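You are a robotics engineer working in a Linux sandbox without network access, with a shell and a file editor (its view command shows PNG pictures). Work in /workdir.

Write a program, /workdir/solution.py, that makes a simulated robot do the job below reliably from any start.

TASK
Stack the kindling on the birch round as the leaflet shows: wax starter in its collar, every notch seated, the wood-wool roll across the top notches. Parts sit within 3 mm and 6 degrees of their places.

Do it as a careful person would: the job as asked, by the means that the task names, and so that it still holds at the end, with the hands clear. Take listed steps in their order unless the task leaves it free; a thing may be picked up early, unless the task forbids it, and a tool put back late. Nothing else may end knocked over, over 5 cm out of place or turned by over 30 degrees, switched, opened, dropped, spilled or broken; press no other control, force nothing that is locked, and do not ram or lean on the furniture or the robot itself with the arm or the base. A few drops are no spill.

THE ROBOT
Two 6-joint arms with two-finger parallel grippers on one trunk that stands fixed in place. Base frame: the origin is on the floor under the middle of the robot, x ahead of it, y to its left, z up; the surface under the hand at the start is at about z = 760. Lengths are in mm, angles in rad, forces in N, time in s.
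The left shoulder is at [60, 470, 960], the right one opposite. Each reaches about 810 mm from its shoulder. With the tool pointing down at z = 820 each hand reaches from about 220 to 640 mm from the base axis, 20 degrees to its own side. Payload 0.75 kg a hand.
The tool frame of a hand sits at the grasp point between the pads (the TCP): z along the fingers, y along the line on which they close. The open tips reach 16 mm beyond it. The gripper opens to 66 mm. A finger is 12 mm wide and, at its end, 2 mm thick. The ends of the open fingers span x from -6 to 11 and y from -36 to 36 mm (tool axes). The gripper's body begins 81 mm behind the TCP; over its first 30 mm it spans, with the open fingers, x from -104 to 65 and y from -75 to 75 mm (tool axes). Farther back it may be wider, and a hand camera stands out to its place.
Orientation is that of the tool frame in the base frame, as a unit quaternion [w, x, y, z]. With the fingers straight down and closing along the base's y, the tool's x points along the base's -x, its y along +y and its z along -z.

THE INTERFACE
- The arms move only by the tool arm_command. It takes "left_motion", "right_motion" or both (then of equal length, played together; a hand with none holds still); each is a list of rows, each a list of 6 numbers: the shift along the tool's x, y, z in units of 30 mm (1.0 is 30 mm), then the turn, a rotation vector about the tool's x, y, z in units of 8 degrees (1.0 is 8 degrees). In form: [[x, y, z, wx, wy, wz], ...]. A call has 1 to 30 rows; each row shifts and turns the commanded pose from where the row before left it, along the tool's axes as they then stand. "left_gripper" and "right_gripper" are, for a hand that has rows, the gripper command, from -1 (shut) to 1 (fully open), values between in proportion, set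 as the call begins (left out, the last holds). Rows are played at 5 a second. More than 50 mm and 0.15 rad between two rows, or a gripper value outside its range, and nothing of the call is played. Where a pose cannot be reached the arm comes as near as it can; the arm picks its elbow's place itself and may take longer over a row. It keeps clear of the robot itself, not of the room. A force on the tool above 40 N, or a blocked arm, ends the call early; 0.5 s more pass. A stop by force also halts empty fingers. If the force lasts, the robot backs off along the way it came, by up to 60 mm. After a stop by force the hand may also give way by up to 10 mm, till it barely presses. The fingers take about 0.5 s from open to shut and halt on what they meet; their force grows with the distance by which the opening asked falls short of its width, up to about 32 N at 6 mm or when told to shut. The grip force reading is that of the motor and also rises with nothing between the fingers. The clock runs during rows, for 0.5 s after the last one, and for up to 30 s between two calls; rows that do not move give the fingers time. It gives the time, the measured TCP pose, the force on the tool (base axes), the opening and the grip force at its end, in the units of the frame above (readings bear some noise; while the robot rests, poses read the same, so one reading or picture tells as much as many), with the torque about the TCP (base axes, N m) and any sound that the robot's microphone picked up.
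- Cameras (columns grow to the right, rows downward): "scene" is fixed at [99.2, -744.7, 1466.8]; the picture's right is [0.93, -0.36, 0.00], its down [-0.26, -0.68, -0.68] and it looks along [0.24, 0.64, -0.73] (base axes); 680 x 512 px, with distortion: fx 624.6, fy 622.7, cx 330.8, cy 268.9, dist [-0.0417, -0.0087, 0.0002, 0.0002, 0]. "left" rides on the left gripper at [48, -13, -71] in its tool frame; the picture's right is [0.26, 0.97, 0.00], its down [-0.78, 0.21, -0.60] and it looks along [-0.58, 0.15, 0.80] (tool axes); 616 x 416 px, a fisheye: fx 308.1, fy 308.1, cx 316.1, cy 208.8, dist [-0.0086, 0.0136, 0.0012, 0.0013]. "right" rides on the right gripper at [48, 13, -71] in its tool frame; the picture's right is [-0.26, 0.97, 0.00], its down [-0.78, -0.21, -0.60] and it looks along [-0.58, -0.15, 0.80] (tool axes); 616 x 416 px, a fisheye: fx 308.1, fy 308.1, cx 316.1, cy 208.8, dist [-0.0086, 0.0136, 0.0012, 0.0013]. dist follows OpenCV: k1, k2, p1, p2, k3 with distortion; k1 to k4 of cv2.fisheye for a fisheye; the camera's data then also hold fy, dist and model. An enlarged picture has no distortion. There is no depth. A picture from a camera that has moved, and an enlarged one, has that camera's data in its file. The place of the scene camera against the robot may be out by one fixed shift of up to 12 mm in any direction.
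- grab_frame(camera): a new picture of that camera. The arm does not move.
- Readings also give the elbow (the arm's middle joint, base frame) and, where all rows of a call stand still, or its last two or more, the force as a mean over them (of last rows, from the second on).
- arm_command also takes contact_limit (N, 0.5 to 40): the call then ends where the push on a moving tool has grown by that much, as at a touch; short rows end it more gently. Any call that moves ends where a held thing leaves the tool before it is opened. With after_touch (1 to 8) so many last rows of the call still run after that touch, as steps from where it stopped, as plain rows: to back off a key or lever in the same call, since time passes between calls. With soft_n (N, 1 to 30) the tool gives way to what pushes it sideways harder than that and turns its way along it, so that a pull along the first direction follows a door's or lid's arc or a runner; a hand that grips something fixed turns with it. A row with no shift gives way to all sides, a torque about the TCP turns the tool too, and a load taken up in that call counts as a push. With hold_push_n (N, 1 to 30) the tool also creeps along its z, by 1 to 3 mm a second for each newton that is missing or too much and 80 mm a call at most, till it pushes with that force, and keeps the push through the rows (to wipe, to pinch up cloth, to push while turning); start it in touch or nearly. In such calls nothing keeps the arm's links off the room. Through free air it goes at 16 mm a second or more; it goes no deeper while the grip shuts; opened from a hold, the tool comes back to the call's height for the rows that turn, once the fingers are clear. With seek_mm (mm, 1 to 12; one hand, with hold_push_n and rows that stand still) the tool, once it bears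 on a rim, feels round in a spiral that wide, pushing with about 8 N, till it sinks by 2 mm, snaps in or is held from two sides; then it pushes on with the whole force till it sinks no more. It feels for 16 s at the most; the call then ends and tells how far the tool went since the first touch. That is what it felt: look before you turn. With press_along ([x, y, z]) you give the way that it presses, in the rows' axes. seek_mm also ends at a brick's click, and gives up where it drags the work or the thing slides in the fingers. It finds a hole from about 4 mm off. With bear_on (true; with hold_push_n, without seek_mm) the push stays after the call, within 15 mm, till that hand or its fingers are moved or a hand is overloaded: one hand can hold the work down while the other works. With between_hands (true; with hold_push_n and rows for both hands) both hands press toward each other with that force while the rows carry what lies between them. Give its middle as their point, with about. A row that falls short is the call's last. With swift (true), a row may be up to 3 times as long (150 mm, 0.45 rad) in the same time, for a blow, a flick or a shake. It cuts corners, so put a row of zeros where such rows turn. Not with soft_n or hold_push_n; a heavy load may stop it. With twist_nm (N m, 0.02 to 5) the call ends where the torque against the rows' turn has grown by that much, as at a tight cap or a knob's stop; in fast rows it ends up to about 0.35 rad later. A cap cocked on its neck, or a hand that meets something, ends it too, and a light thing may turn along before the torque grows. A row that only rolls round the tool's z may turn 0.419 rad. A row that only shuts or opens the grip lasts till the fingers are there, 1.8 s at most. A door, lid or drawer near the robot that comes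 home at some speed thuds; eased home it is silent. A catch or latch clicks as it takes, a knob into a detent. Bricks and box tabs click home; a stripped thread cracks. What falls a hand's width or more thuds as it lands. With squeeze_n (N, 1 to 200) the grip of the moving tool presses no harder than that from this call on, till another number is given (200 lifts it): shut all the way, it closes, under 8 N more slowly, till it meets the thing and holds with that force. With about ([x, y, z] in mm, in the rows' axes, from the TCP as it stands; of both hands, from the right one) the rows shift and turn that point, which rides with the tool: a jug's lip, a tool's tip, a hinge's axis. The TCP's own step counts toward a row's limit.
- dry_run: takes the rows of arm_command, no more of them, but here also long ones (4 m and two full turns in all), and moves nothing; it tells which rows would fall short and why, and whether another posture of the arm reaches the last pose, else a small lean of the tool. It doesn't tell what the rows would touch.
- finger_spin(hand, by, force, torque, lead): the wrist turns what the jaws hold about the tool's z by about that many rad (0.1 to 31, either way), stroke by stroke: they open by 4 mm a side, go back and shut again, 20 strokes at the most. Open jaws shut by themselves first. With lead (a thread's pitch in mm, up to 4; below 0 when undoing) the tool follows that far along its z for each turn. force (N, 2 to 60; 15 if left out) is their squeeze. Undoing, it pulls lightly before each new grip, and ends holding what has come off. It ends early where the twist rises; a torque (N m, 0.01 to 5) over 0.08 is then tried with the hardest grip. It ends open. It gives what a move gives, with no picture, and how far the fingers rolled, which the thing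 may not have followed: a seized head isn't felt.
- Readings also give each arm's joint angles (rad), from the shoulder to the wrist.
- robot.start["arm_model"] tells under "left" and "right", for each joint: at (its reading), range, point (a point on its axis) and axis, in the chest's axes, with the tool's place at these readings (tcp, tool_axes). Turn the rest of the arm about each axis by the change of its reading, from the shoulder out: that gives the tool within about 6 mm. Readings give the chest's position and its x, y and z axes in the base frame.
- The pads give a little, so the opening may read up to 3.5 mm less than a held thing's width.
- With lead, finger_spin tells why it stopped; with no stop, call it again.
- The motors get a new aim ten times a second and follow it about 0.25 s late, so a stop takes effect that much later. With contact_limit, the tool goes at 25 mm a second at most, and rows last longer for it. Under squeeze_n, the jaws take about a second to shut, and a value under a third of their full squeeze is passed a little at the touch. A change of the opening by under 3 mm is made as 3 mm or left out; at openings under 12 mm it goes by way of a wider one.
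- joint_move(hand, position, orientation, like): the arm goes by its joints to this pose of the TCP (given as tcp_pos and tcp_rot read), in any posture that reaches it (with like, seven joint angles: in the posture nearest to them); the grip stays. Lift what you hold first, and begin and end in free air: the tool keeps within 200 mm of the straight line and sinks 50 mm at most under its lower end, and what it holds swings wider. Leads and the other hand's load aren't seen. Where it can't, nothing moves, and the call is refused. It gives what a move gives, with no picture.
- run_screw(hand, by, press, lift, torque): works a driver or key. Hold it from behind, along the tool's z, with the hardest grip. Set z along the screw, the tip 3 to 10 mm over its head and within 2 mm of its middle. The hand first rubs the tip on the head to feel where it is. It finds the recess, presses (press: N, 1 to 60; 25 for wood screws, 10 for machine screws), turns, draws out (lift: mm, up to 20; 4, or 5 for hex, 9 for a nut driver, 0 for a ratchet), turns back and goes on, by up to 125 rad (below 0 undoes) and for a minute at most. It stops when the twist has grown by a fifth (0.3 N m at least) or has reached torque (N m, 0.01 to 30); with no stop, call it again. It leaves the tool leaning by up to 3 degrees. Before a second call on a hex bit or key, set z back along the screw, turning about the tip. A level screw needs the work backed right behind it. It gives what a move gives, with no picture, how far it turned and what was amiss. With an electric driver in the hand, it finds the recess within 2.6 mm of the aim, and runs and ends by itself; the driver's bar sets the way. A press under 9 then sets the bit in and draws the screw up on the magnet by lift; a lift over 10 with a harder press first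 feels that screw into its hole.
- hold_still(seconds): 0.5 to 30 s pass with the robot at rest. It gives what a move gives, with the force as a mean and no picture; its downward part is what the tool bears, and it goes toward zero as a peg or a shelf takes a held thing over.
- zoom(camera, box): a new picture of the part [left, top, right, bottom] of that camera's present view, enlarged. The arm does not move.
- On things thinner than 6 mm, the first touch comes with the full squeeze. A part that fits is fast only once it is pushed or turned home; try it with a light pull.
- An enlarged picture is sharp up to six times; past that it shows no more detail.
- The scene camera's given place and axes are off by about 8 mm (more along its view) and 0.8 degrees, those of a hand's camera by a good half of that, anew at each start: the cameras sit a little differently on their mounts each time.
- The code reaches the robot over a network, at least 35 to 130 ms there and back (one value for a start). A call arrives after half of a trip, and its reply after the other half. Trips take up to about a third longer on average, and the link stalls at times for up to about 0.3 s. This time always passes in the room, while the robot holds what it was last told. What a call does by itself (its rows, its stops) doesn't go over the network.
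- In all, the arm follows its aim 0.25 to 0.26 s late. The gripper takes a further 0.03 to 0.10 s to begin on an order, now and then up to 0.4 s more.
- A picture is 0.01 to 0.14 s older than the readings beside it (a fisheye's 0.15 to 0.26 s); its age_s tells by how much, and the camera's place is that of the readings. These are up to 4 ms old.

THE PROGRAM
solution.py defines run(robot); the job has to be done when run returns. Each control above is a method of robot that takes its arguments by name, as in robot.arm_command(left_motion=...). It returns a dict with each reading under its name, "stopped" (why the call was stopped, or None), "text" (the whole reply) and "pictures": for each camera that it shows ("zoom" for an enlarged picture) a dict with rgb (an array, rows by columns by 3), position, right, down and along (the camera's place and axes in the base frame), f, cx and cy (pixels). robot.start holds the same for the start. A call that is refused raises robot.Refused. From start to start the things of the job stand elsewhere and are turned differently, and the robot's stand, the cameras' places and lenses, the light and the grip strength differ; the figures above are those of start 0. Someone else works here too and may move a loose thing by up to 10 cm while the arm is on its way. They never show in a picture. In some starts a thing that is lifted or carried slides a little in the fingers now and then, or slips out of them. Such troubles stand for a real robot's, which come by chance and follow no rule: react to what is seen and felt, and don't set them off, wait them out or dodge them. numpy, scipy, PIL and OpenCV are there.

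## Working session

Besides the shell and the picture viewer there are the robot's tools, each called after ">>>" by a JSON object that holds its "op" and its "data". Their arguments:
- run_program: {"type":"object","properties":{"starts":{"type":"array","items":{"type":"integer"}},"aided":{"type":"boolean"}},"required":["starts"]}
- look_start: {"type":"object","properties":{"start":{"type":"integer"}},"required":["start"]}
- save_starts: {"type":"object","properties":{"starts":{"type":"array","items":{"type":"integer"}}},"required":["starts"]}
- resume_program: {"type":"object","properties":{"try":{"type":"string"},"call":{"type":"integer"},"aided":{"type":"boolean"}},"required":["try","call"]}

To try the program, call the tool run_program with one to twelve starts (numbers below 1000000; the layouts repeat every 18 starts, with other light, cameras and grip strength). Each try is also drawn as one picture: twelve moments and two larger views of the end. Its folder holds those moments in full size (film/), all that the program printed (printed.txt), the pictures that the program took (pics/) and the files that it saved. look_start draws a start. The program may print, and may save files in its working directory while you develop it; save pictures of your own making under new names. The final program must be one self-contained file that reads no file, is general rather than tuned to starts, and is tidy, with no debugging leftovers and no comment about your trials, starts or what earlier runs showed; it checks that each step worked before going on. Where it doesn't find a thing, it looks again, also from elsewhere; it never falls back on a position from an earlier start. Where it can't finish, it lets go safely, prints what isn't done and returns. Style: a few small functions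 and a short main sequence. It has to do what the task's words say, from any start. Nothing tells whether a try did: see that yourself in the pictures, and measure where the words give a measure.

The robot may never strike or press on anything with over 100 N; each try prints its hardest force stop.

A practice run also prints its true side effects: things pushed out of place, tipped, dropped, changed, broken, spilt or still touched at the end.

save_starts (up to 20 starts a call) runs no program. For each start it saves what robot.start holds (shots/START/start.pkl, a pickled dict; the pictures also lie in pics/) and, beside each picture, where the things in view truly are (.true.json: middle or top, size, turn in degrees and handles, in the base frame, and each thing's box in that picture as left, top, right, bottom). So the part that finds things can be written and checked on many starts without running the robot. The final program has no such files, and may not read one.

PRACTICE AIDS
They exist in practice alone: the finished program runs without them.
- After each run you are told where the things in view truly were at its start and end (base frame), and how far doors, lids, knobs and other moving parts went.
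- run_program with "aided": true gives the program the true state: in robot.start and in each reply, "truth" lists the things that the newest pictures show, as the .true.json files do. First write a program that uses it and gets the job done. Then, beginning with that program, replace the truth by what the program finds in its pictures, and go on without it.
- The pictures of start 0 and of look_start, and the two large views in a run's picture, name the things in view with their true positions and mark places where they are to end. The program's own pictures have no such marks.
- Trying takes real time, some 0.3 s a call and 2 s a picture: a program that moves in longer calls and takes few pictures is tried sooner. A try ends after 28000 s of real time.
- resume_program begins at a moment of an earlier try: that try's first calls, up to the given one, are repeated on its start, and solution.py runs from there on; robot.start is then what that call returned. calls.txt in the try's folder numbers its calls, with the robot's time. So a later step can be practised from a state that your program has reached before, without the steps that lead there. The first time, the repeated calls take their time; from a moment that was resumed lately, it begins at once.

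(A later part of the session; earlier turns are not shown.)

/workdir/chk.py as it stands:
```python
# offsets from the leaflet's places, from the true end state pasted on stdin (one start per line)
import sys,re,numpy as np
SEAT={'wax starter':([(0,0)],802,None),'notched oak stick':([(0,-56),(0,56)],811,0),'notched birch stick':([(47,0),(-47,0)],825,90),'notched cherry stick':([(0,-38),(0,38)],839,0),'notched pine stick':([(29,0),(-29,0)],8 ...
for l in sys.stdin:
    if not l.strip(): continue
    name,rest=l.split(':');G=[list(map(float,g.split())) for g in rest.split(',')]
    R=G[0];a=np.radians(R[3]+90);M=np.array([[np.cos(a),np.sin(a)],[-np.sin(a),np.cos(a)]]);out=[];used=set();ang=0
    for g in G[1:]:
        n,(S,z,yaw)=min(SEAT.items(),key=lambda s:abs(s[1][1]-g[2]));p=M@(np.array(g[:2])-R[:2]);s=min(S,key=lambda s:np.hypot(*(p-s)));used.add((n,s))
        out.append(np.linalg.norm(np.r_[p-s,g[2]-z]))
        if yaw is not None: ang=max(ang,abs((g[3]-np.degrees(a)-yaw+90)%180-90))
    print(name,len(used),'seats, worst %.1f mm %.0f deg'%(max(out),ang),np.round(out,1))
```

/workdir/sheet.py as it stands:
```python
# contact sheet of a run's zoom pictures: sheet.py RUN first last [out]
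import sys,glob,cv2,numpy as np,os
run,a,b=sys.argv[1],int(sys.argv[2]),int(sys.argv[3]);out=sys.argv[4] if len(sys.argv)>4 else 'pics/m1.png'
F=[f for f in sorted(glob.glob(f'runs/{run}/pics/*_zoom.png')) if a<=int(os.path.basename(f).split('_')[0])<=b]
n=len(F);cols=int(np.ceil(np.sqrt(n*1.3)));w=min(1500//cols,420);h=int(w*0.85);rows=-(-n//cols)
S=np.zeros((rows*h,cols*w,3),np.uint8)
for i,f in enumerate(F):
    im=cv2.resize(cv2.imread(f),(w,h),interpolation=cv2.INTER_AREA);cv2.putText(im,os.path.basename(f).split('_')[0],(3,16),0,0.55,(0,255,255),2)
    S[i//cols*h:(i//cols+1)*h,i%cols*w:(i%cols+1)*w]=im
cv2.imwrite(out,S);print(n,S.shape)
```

```bash
cd /workdir && cmp solution.py final_v5.py && cmp solution.py runs/041_start141/solution.py && echo same && python chk.py <<'EOF'
136: 411 -66 784 -92, 413 -10 811 -2, 411 -122 811 179, 365 -64 825 -91, 459 -67 825 89, 411 -104 839 -1, 413 -28 839 179, 441 -66 853 -91, 382 -66 853 89, 412 -66 802 76, 412 -66 873 88
137: 427 -118 784 -86, 424 -62 811 4, 431 -175 811 -176, 381 -121 825 -86, 475 -115 825 94, 426 -80 839 4, 431 -156 839 -176, 457 -115 853 -86, 399 -119 853 94, 426 -117 802 77, 428 -118 873 94
138: 375 136 784 -89, 376 80 811 -179, 374 192 811 1, 422 137 825 -89, 328 135 825 91, 375 173 839 -179, 376 97 839 1, 405 135 853 -89, 347 135 853 91, 376 135 802 75, 375 135 873 91
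139: 373 213 784 -89, 373 270 811 -180, 375 157 811 1, 421 213 825 -89, 327 213 825 91, 374 251 839 -180, 374 175 839 -180, 404 213 853 -90, 345 213 853 90, 374 214 802 70, 374 212 873 91
140: 449 -123 784 -85, 444 -67 811 6, 455 -179 811 -174, 496 -119 825 -84, 403 -128 825 95, 446 -85 839 6, 454 -161 839 -174, 422 -126 853 -84, 479 -120 853 96, 449 -123 802 69, 449 -123 873 96
141: 399 -83 784 -89, 399 -27 811 1, 401 -139 811 -178, 447 -82 825 -89, 353 -84 825 91, 399 -44 839 2, 402 -120 839 -178, 429 -81 853 -88, 371 -83 853 92, 399 -83 802 83, 400 -83 873 91
EOF
grep -n . runs/041_*/printed.txt | cut -c1-140; grep -nE 'DEBUG|open\(|truth|pickle|imwrite' solution.py; python sheet.py 041_start141 0 999 >/dev/null; ls runs/041_start141/pics/*zoom.png | xargs -n1 basename | cut -c1-3 | tr '\n' ' '
```

```text
same
136 10 seats, worst 2.0 mm 1 deg [0.1 2.  1.  1.2 1.3 0.7 1.4 1.  1.  1. ]
137 10 seats, worst 1.7 mm 0 deg [0.9 1.1 0.9 1.1 1.7 1.4 1.4 1.4 1.4 1. ]
138 10 seats, worst 1.8 mm 0 deg [0.  0.  0.2 0.2 1.2 1.1 1.8 1.1 1.4 1. ]
139 10 seats, worst 2.1 mm 1 deg [1.4 1.  1.3 1.3 1.7 0.3 2.1 1.1 1.4 1.4]
140 10 seats, worst 1.9 mm 1 deg [0.2 1.1 0.2 1.2 0.3 1.7 1.9 1.2 0.  0. ]
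141 10 seats, worst 2.5 mm 1 deg [1.  1.  1.  1.  1.2 2.5 1.8 1.1 0.  1. ]
runs/041_start137/printed.txt:1:Trying again, as the wood-wool roll has not stayed in its seat.
runs/041_start140/printed.txt:1:Trying again, as the wax starter is no longer where it was.
runs/041_start141/printed.txt:1:Trying again, as the left arm stopped in row 4 (left hand): the held thing left the tool; the commanded pose
runs/041_start141/printed.txt:2:Trying again, as the left arm stopped in row 4 (left hand): the held thing left the tool; the commanded pose
runs/041_start141/printed.txt:3:Trying again, as the cherry stick does not lie upright.
005 008 011 015 018 021 024 026 030 038 041 044 047 050 053 057 061 068 072 077 080 084 088 095 104 108 115 118 125 128 132 135 142 145 147 151 155 159 167 170 177 186 189 196 199 203 206 210 213 219 223 230 233 238 241 249 252 272 275 282 291 294 300 303 312 315 318 321 328 331 335 338 343 346 352 361 364 371 374 377 380 383 386 393 396 401 404 409 412 418 421 
```

View /workdir/runs/041_start141/film.png

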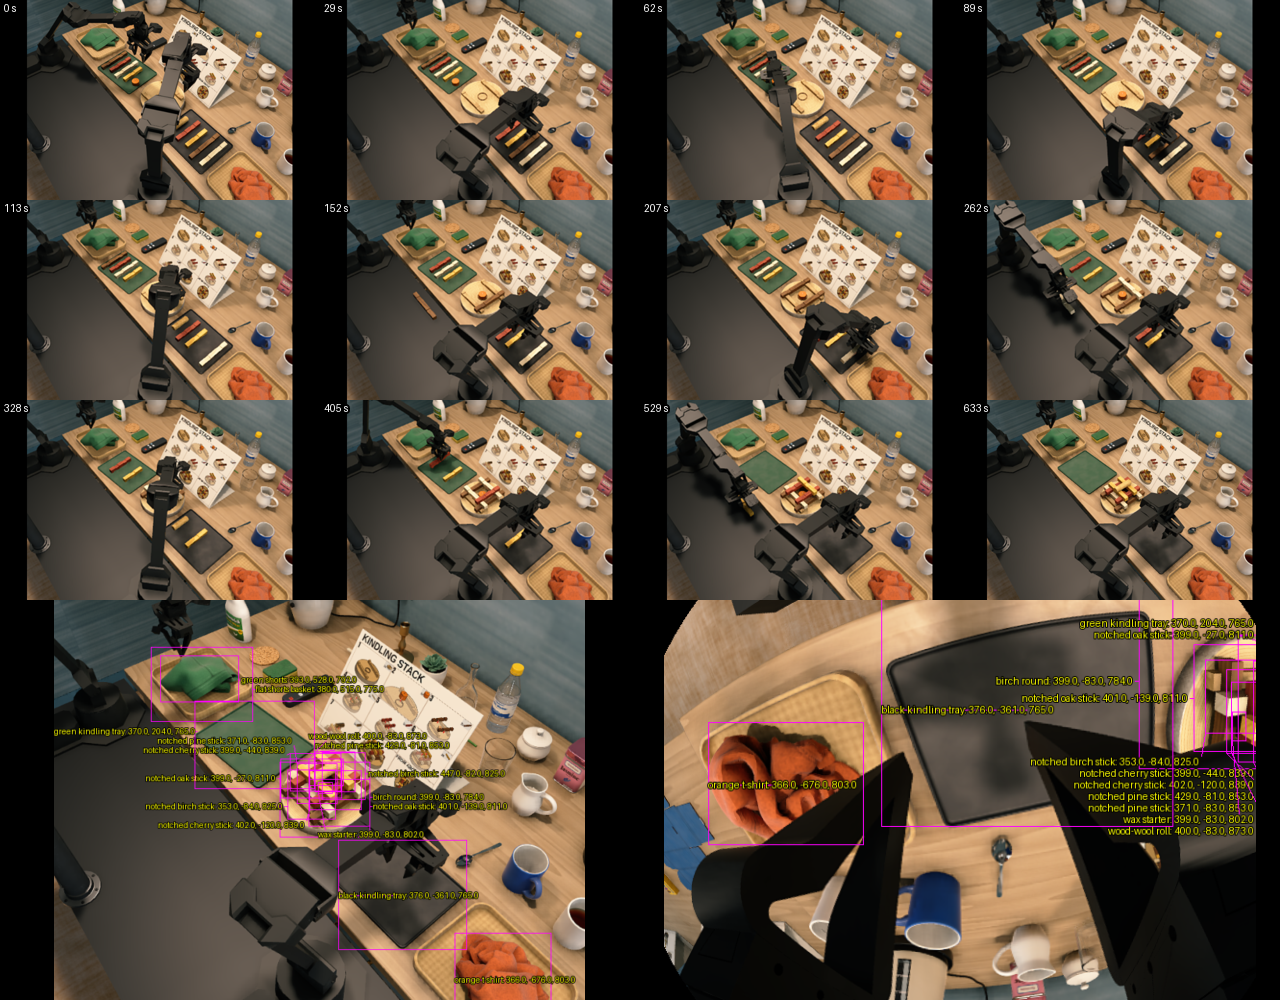

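```bash
cd /workdir && python sheet.py 041_start141 233 303 pics/m1.png; python sheet.py 039_start127 23 110 pics/m2.png; python sheet.py 041_start140 23 62 pics/m3.png
```

```text
12 (954, 1500, 3)
18 (1020, 1500, 3)
10 (954, 1500, 3)
```

View /workdir/pics/m1.png

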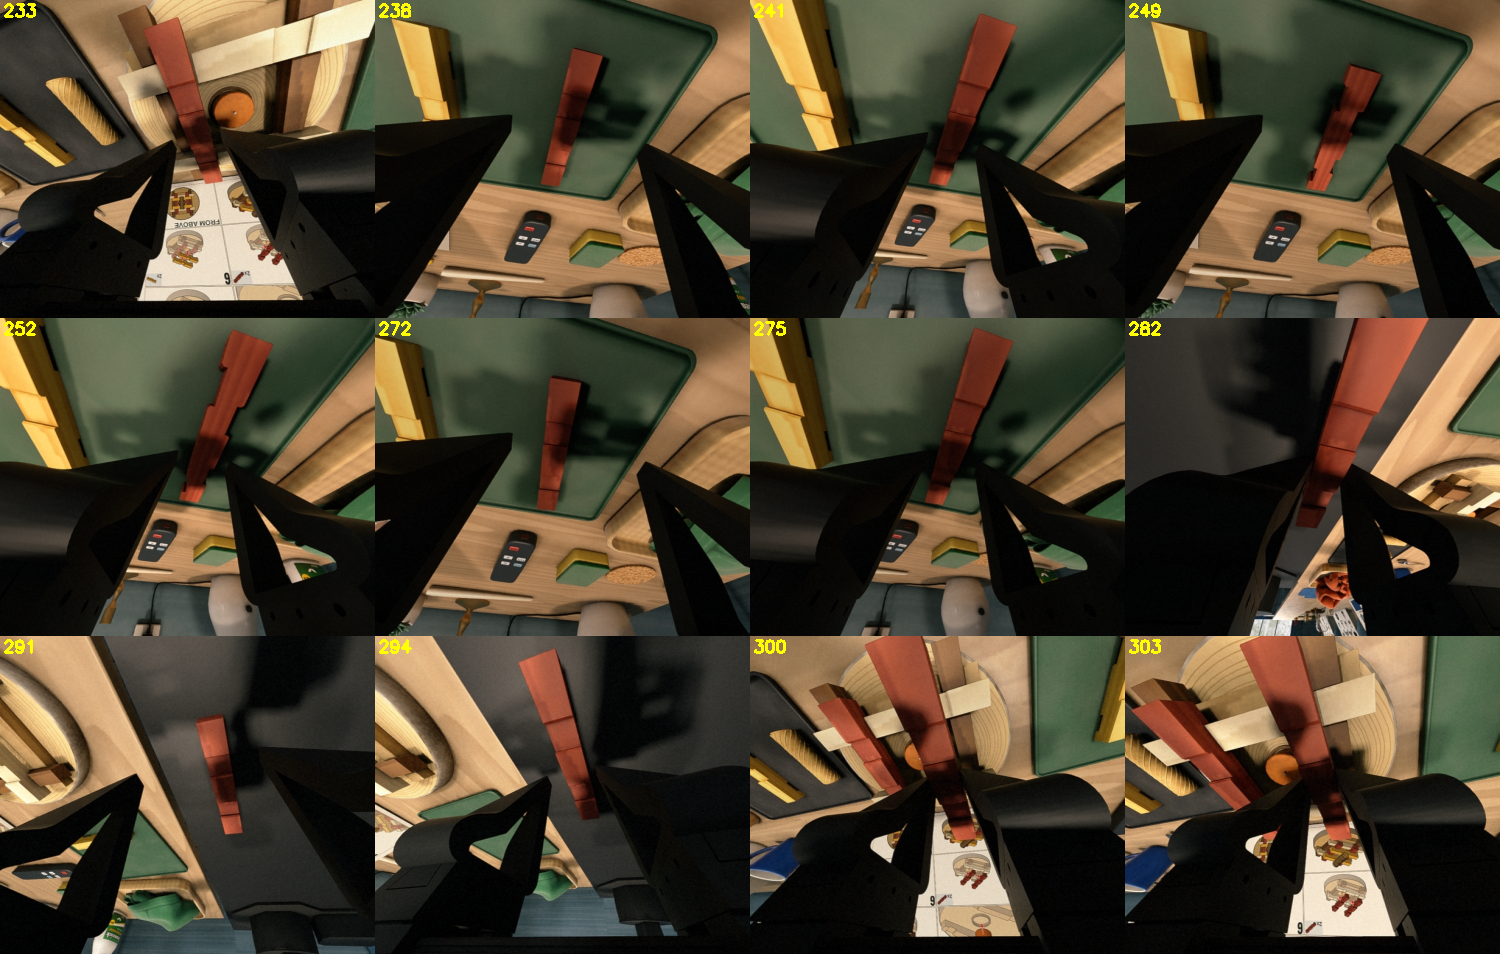

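View /workdir/pics/m3.png

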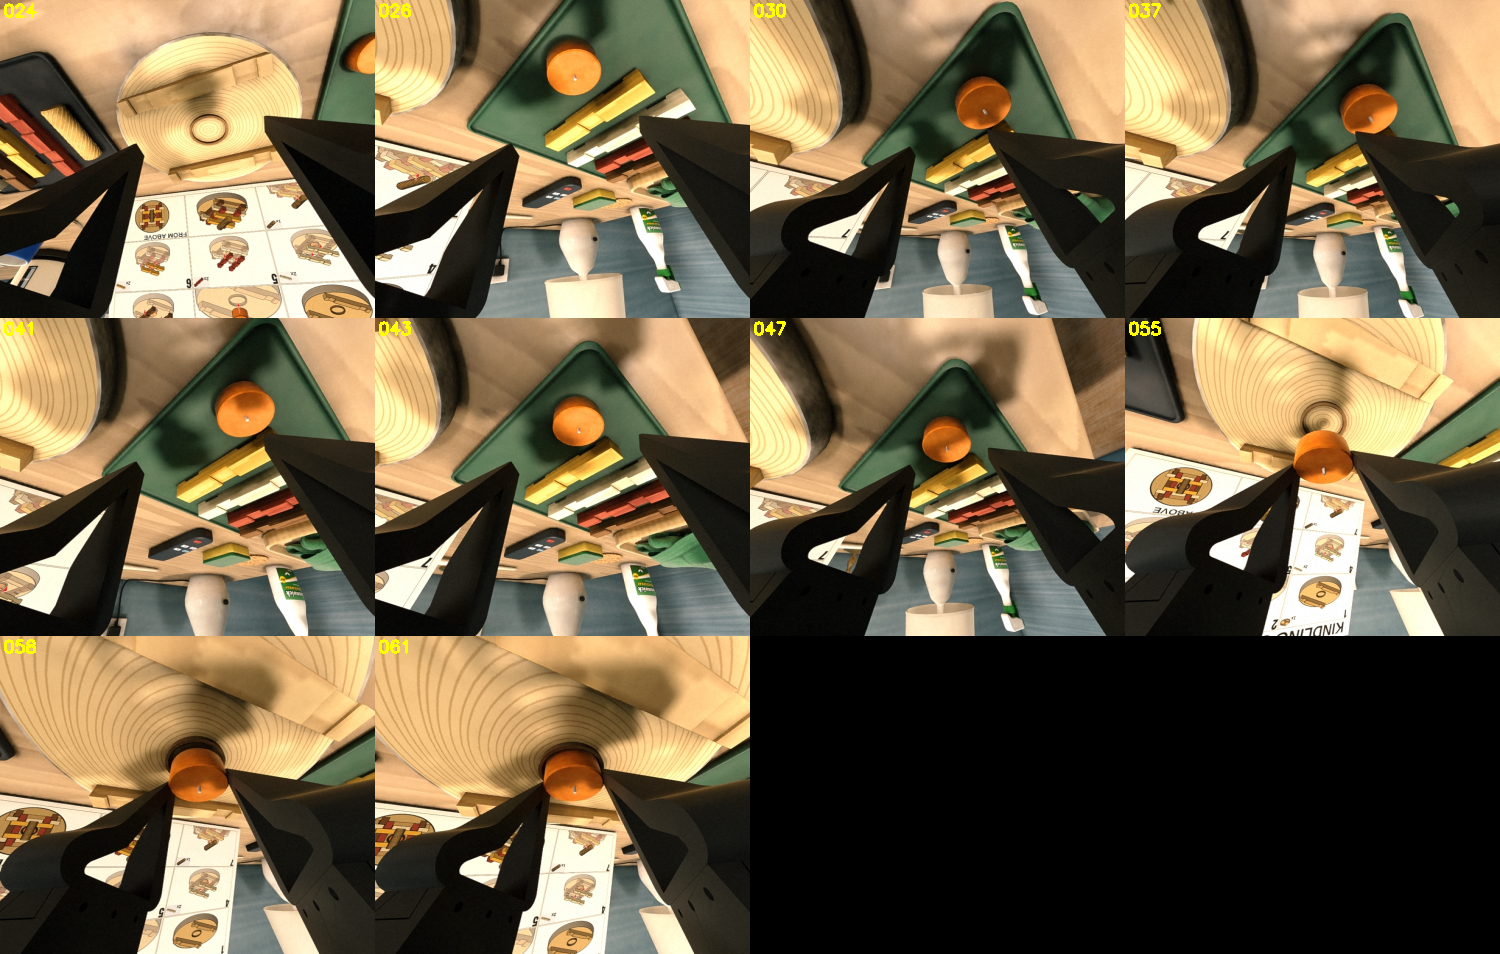

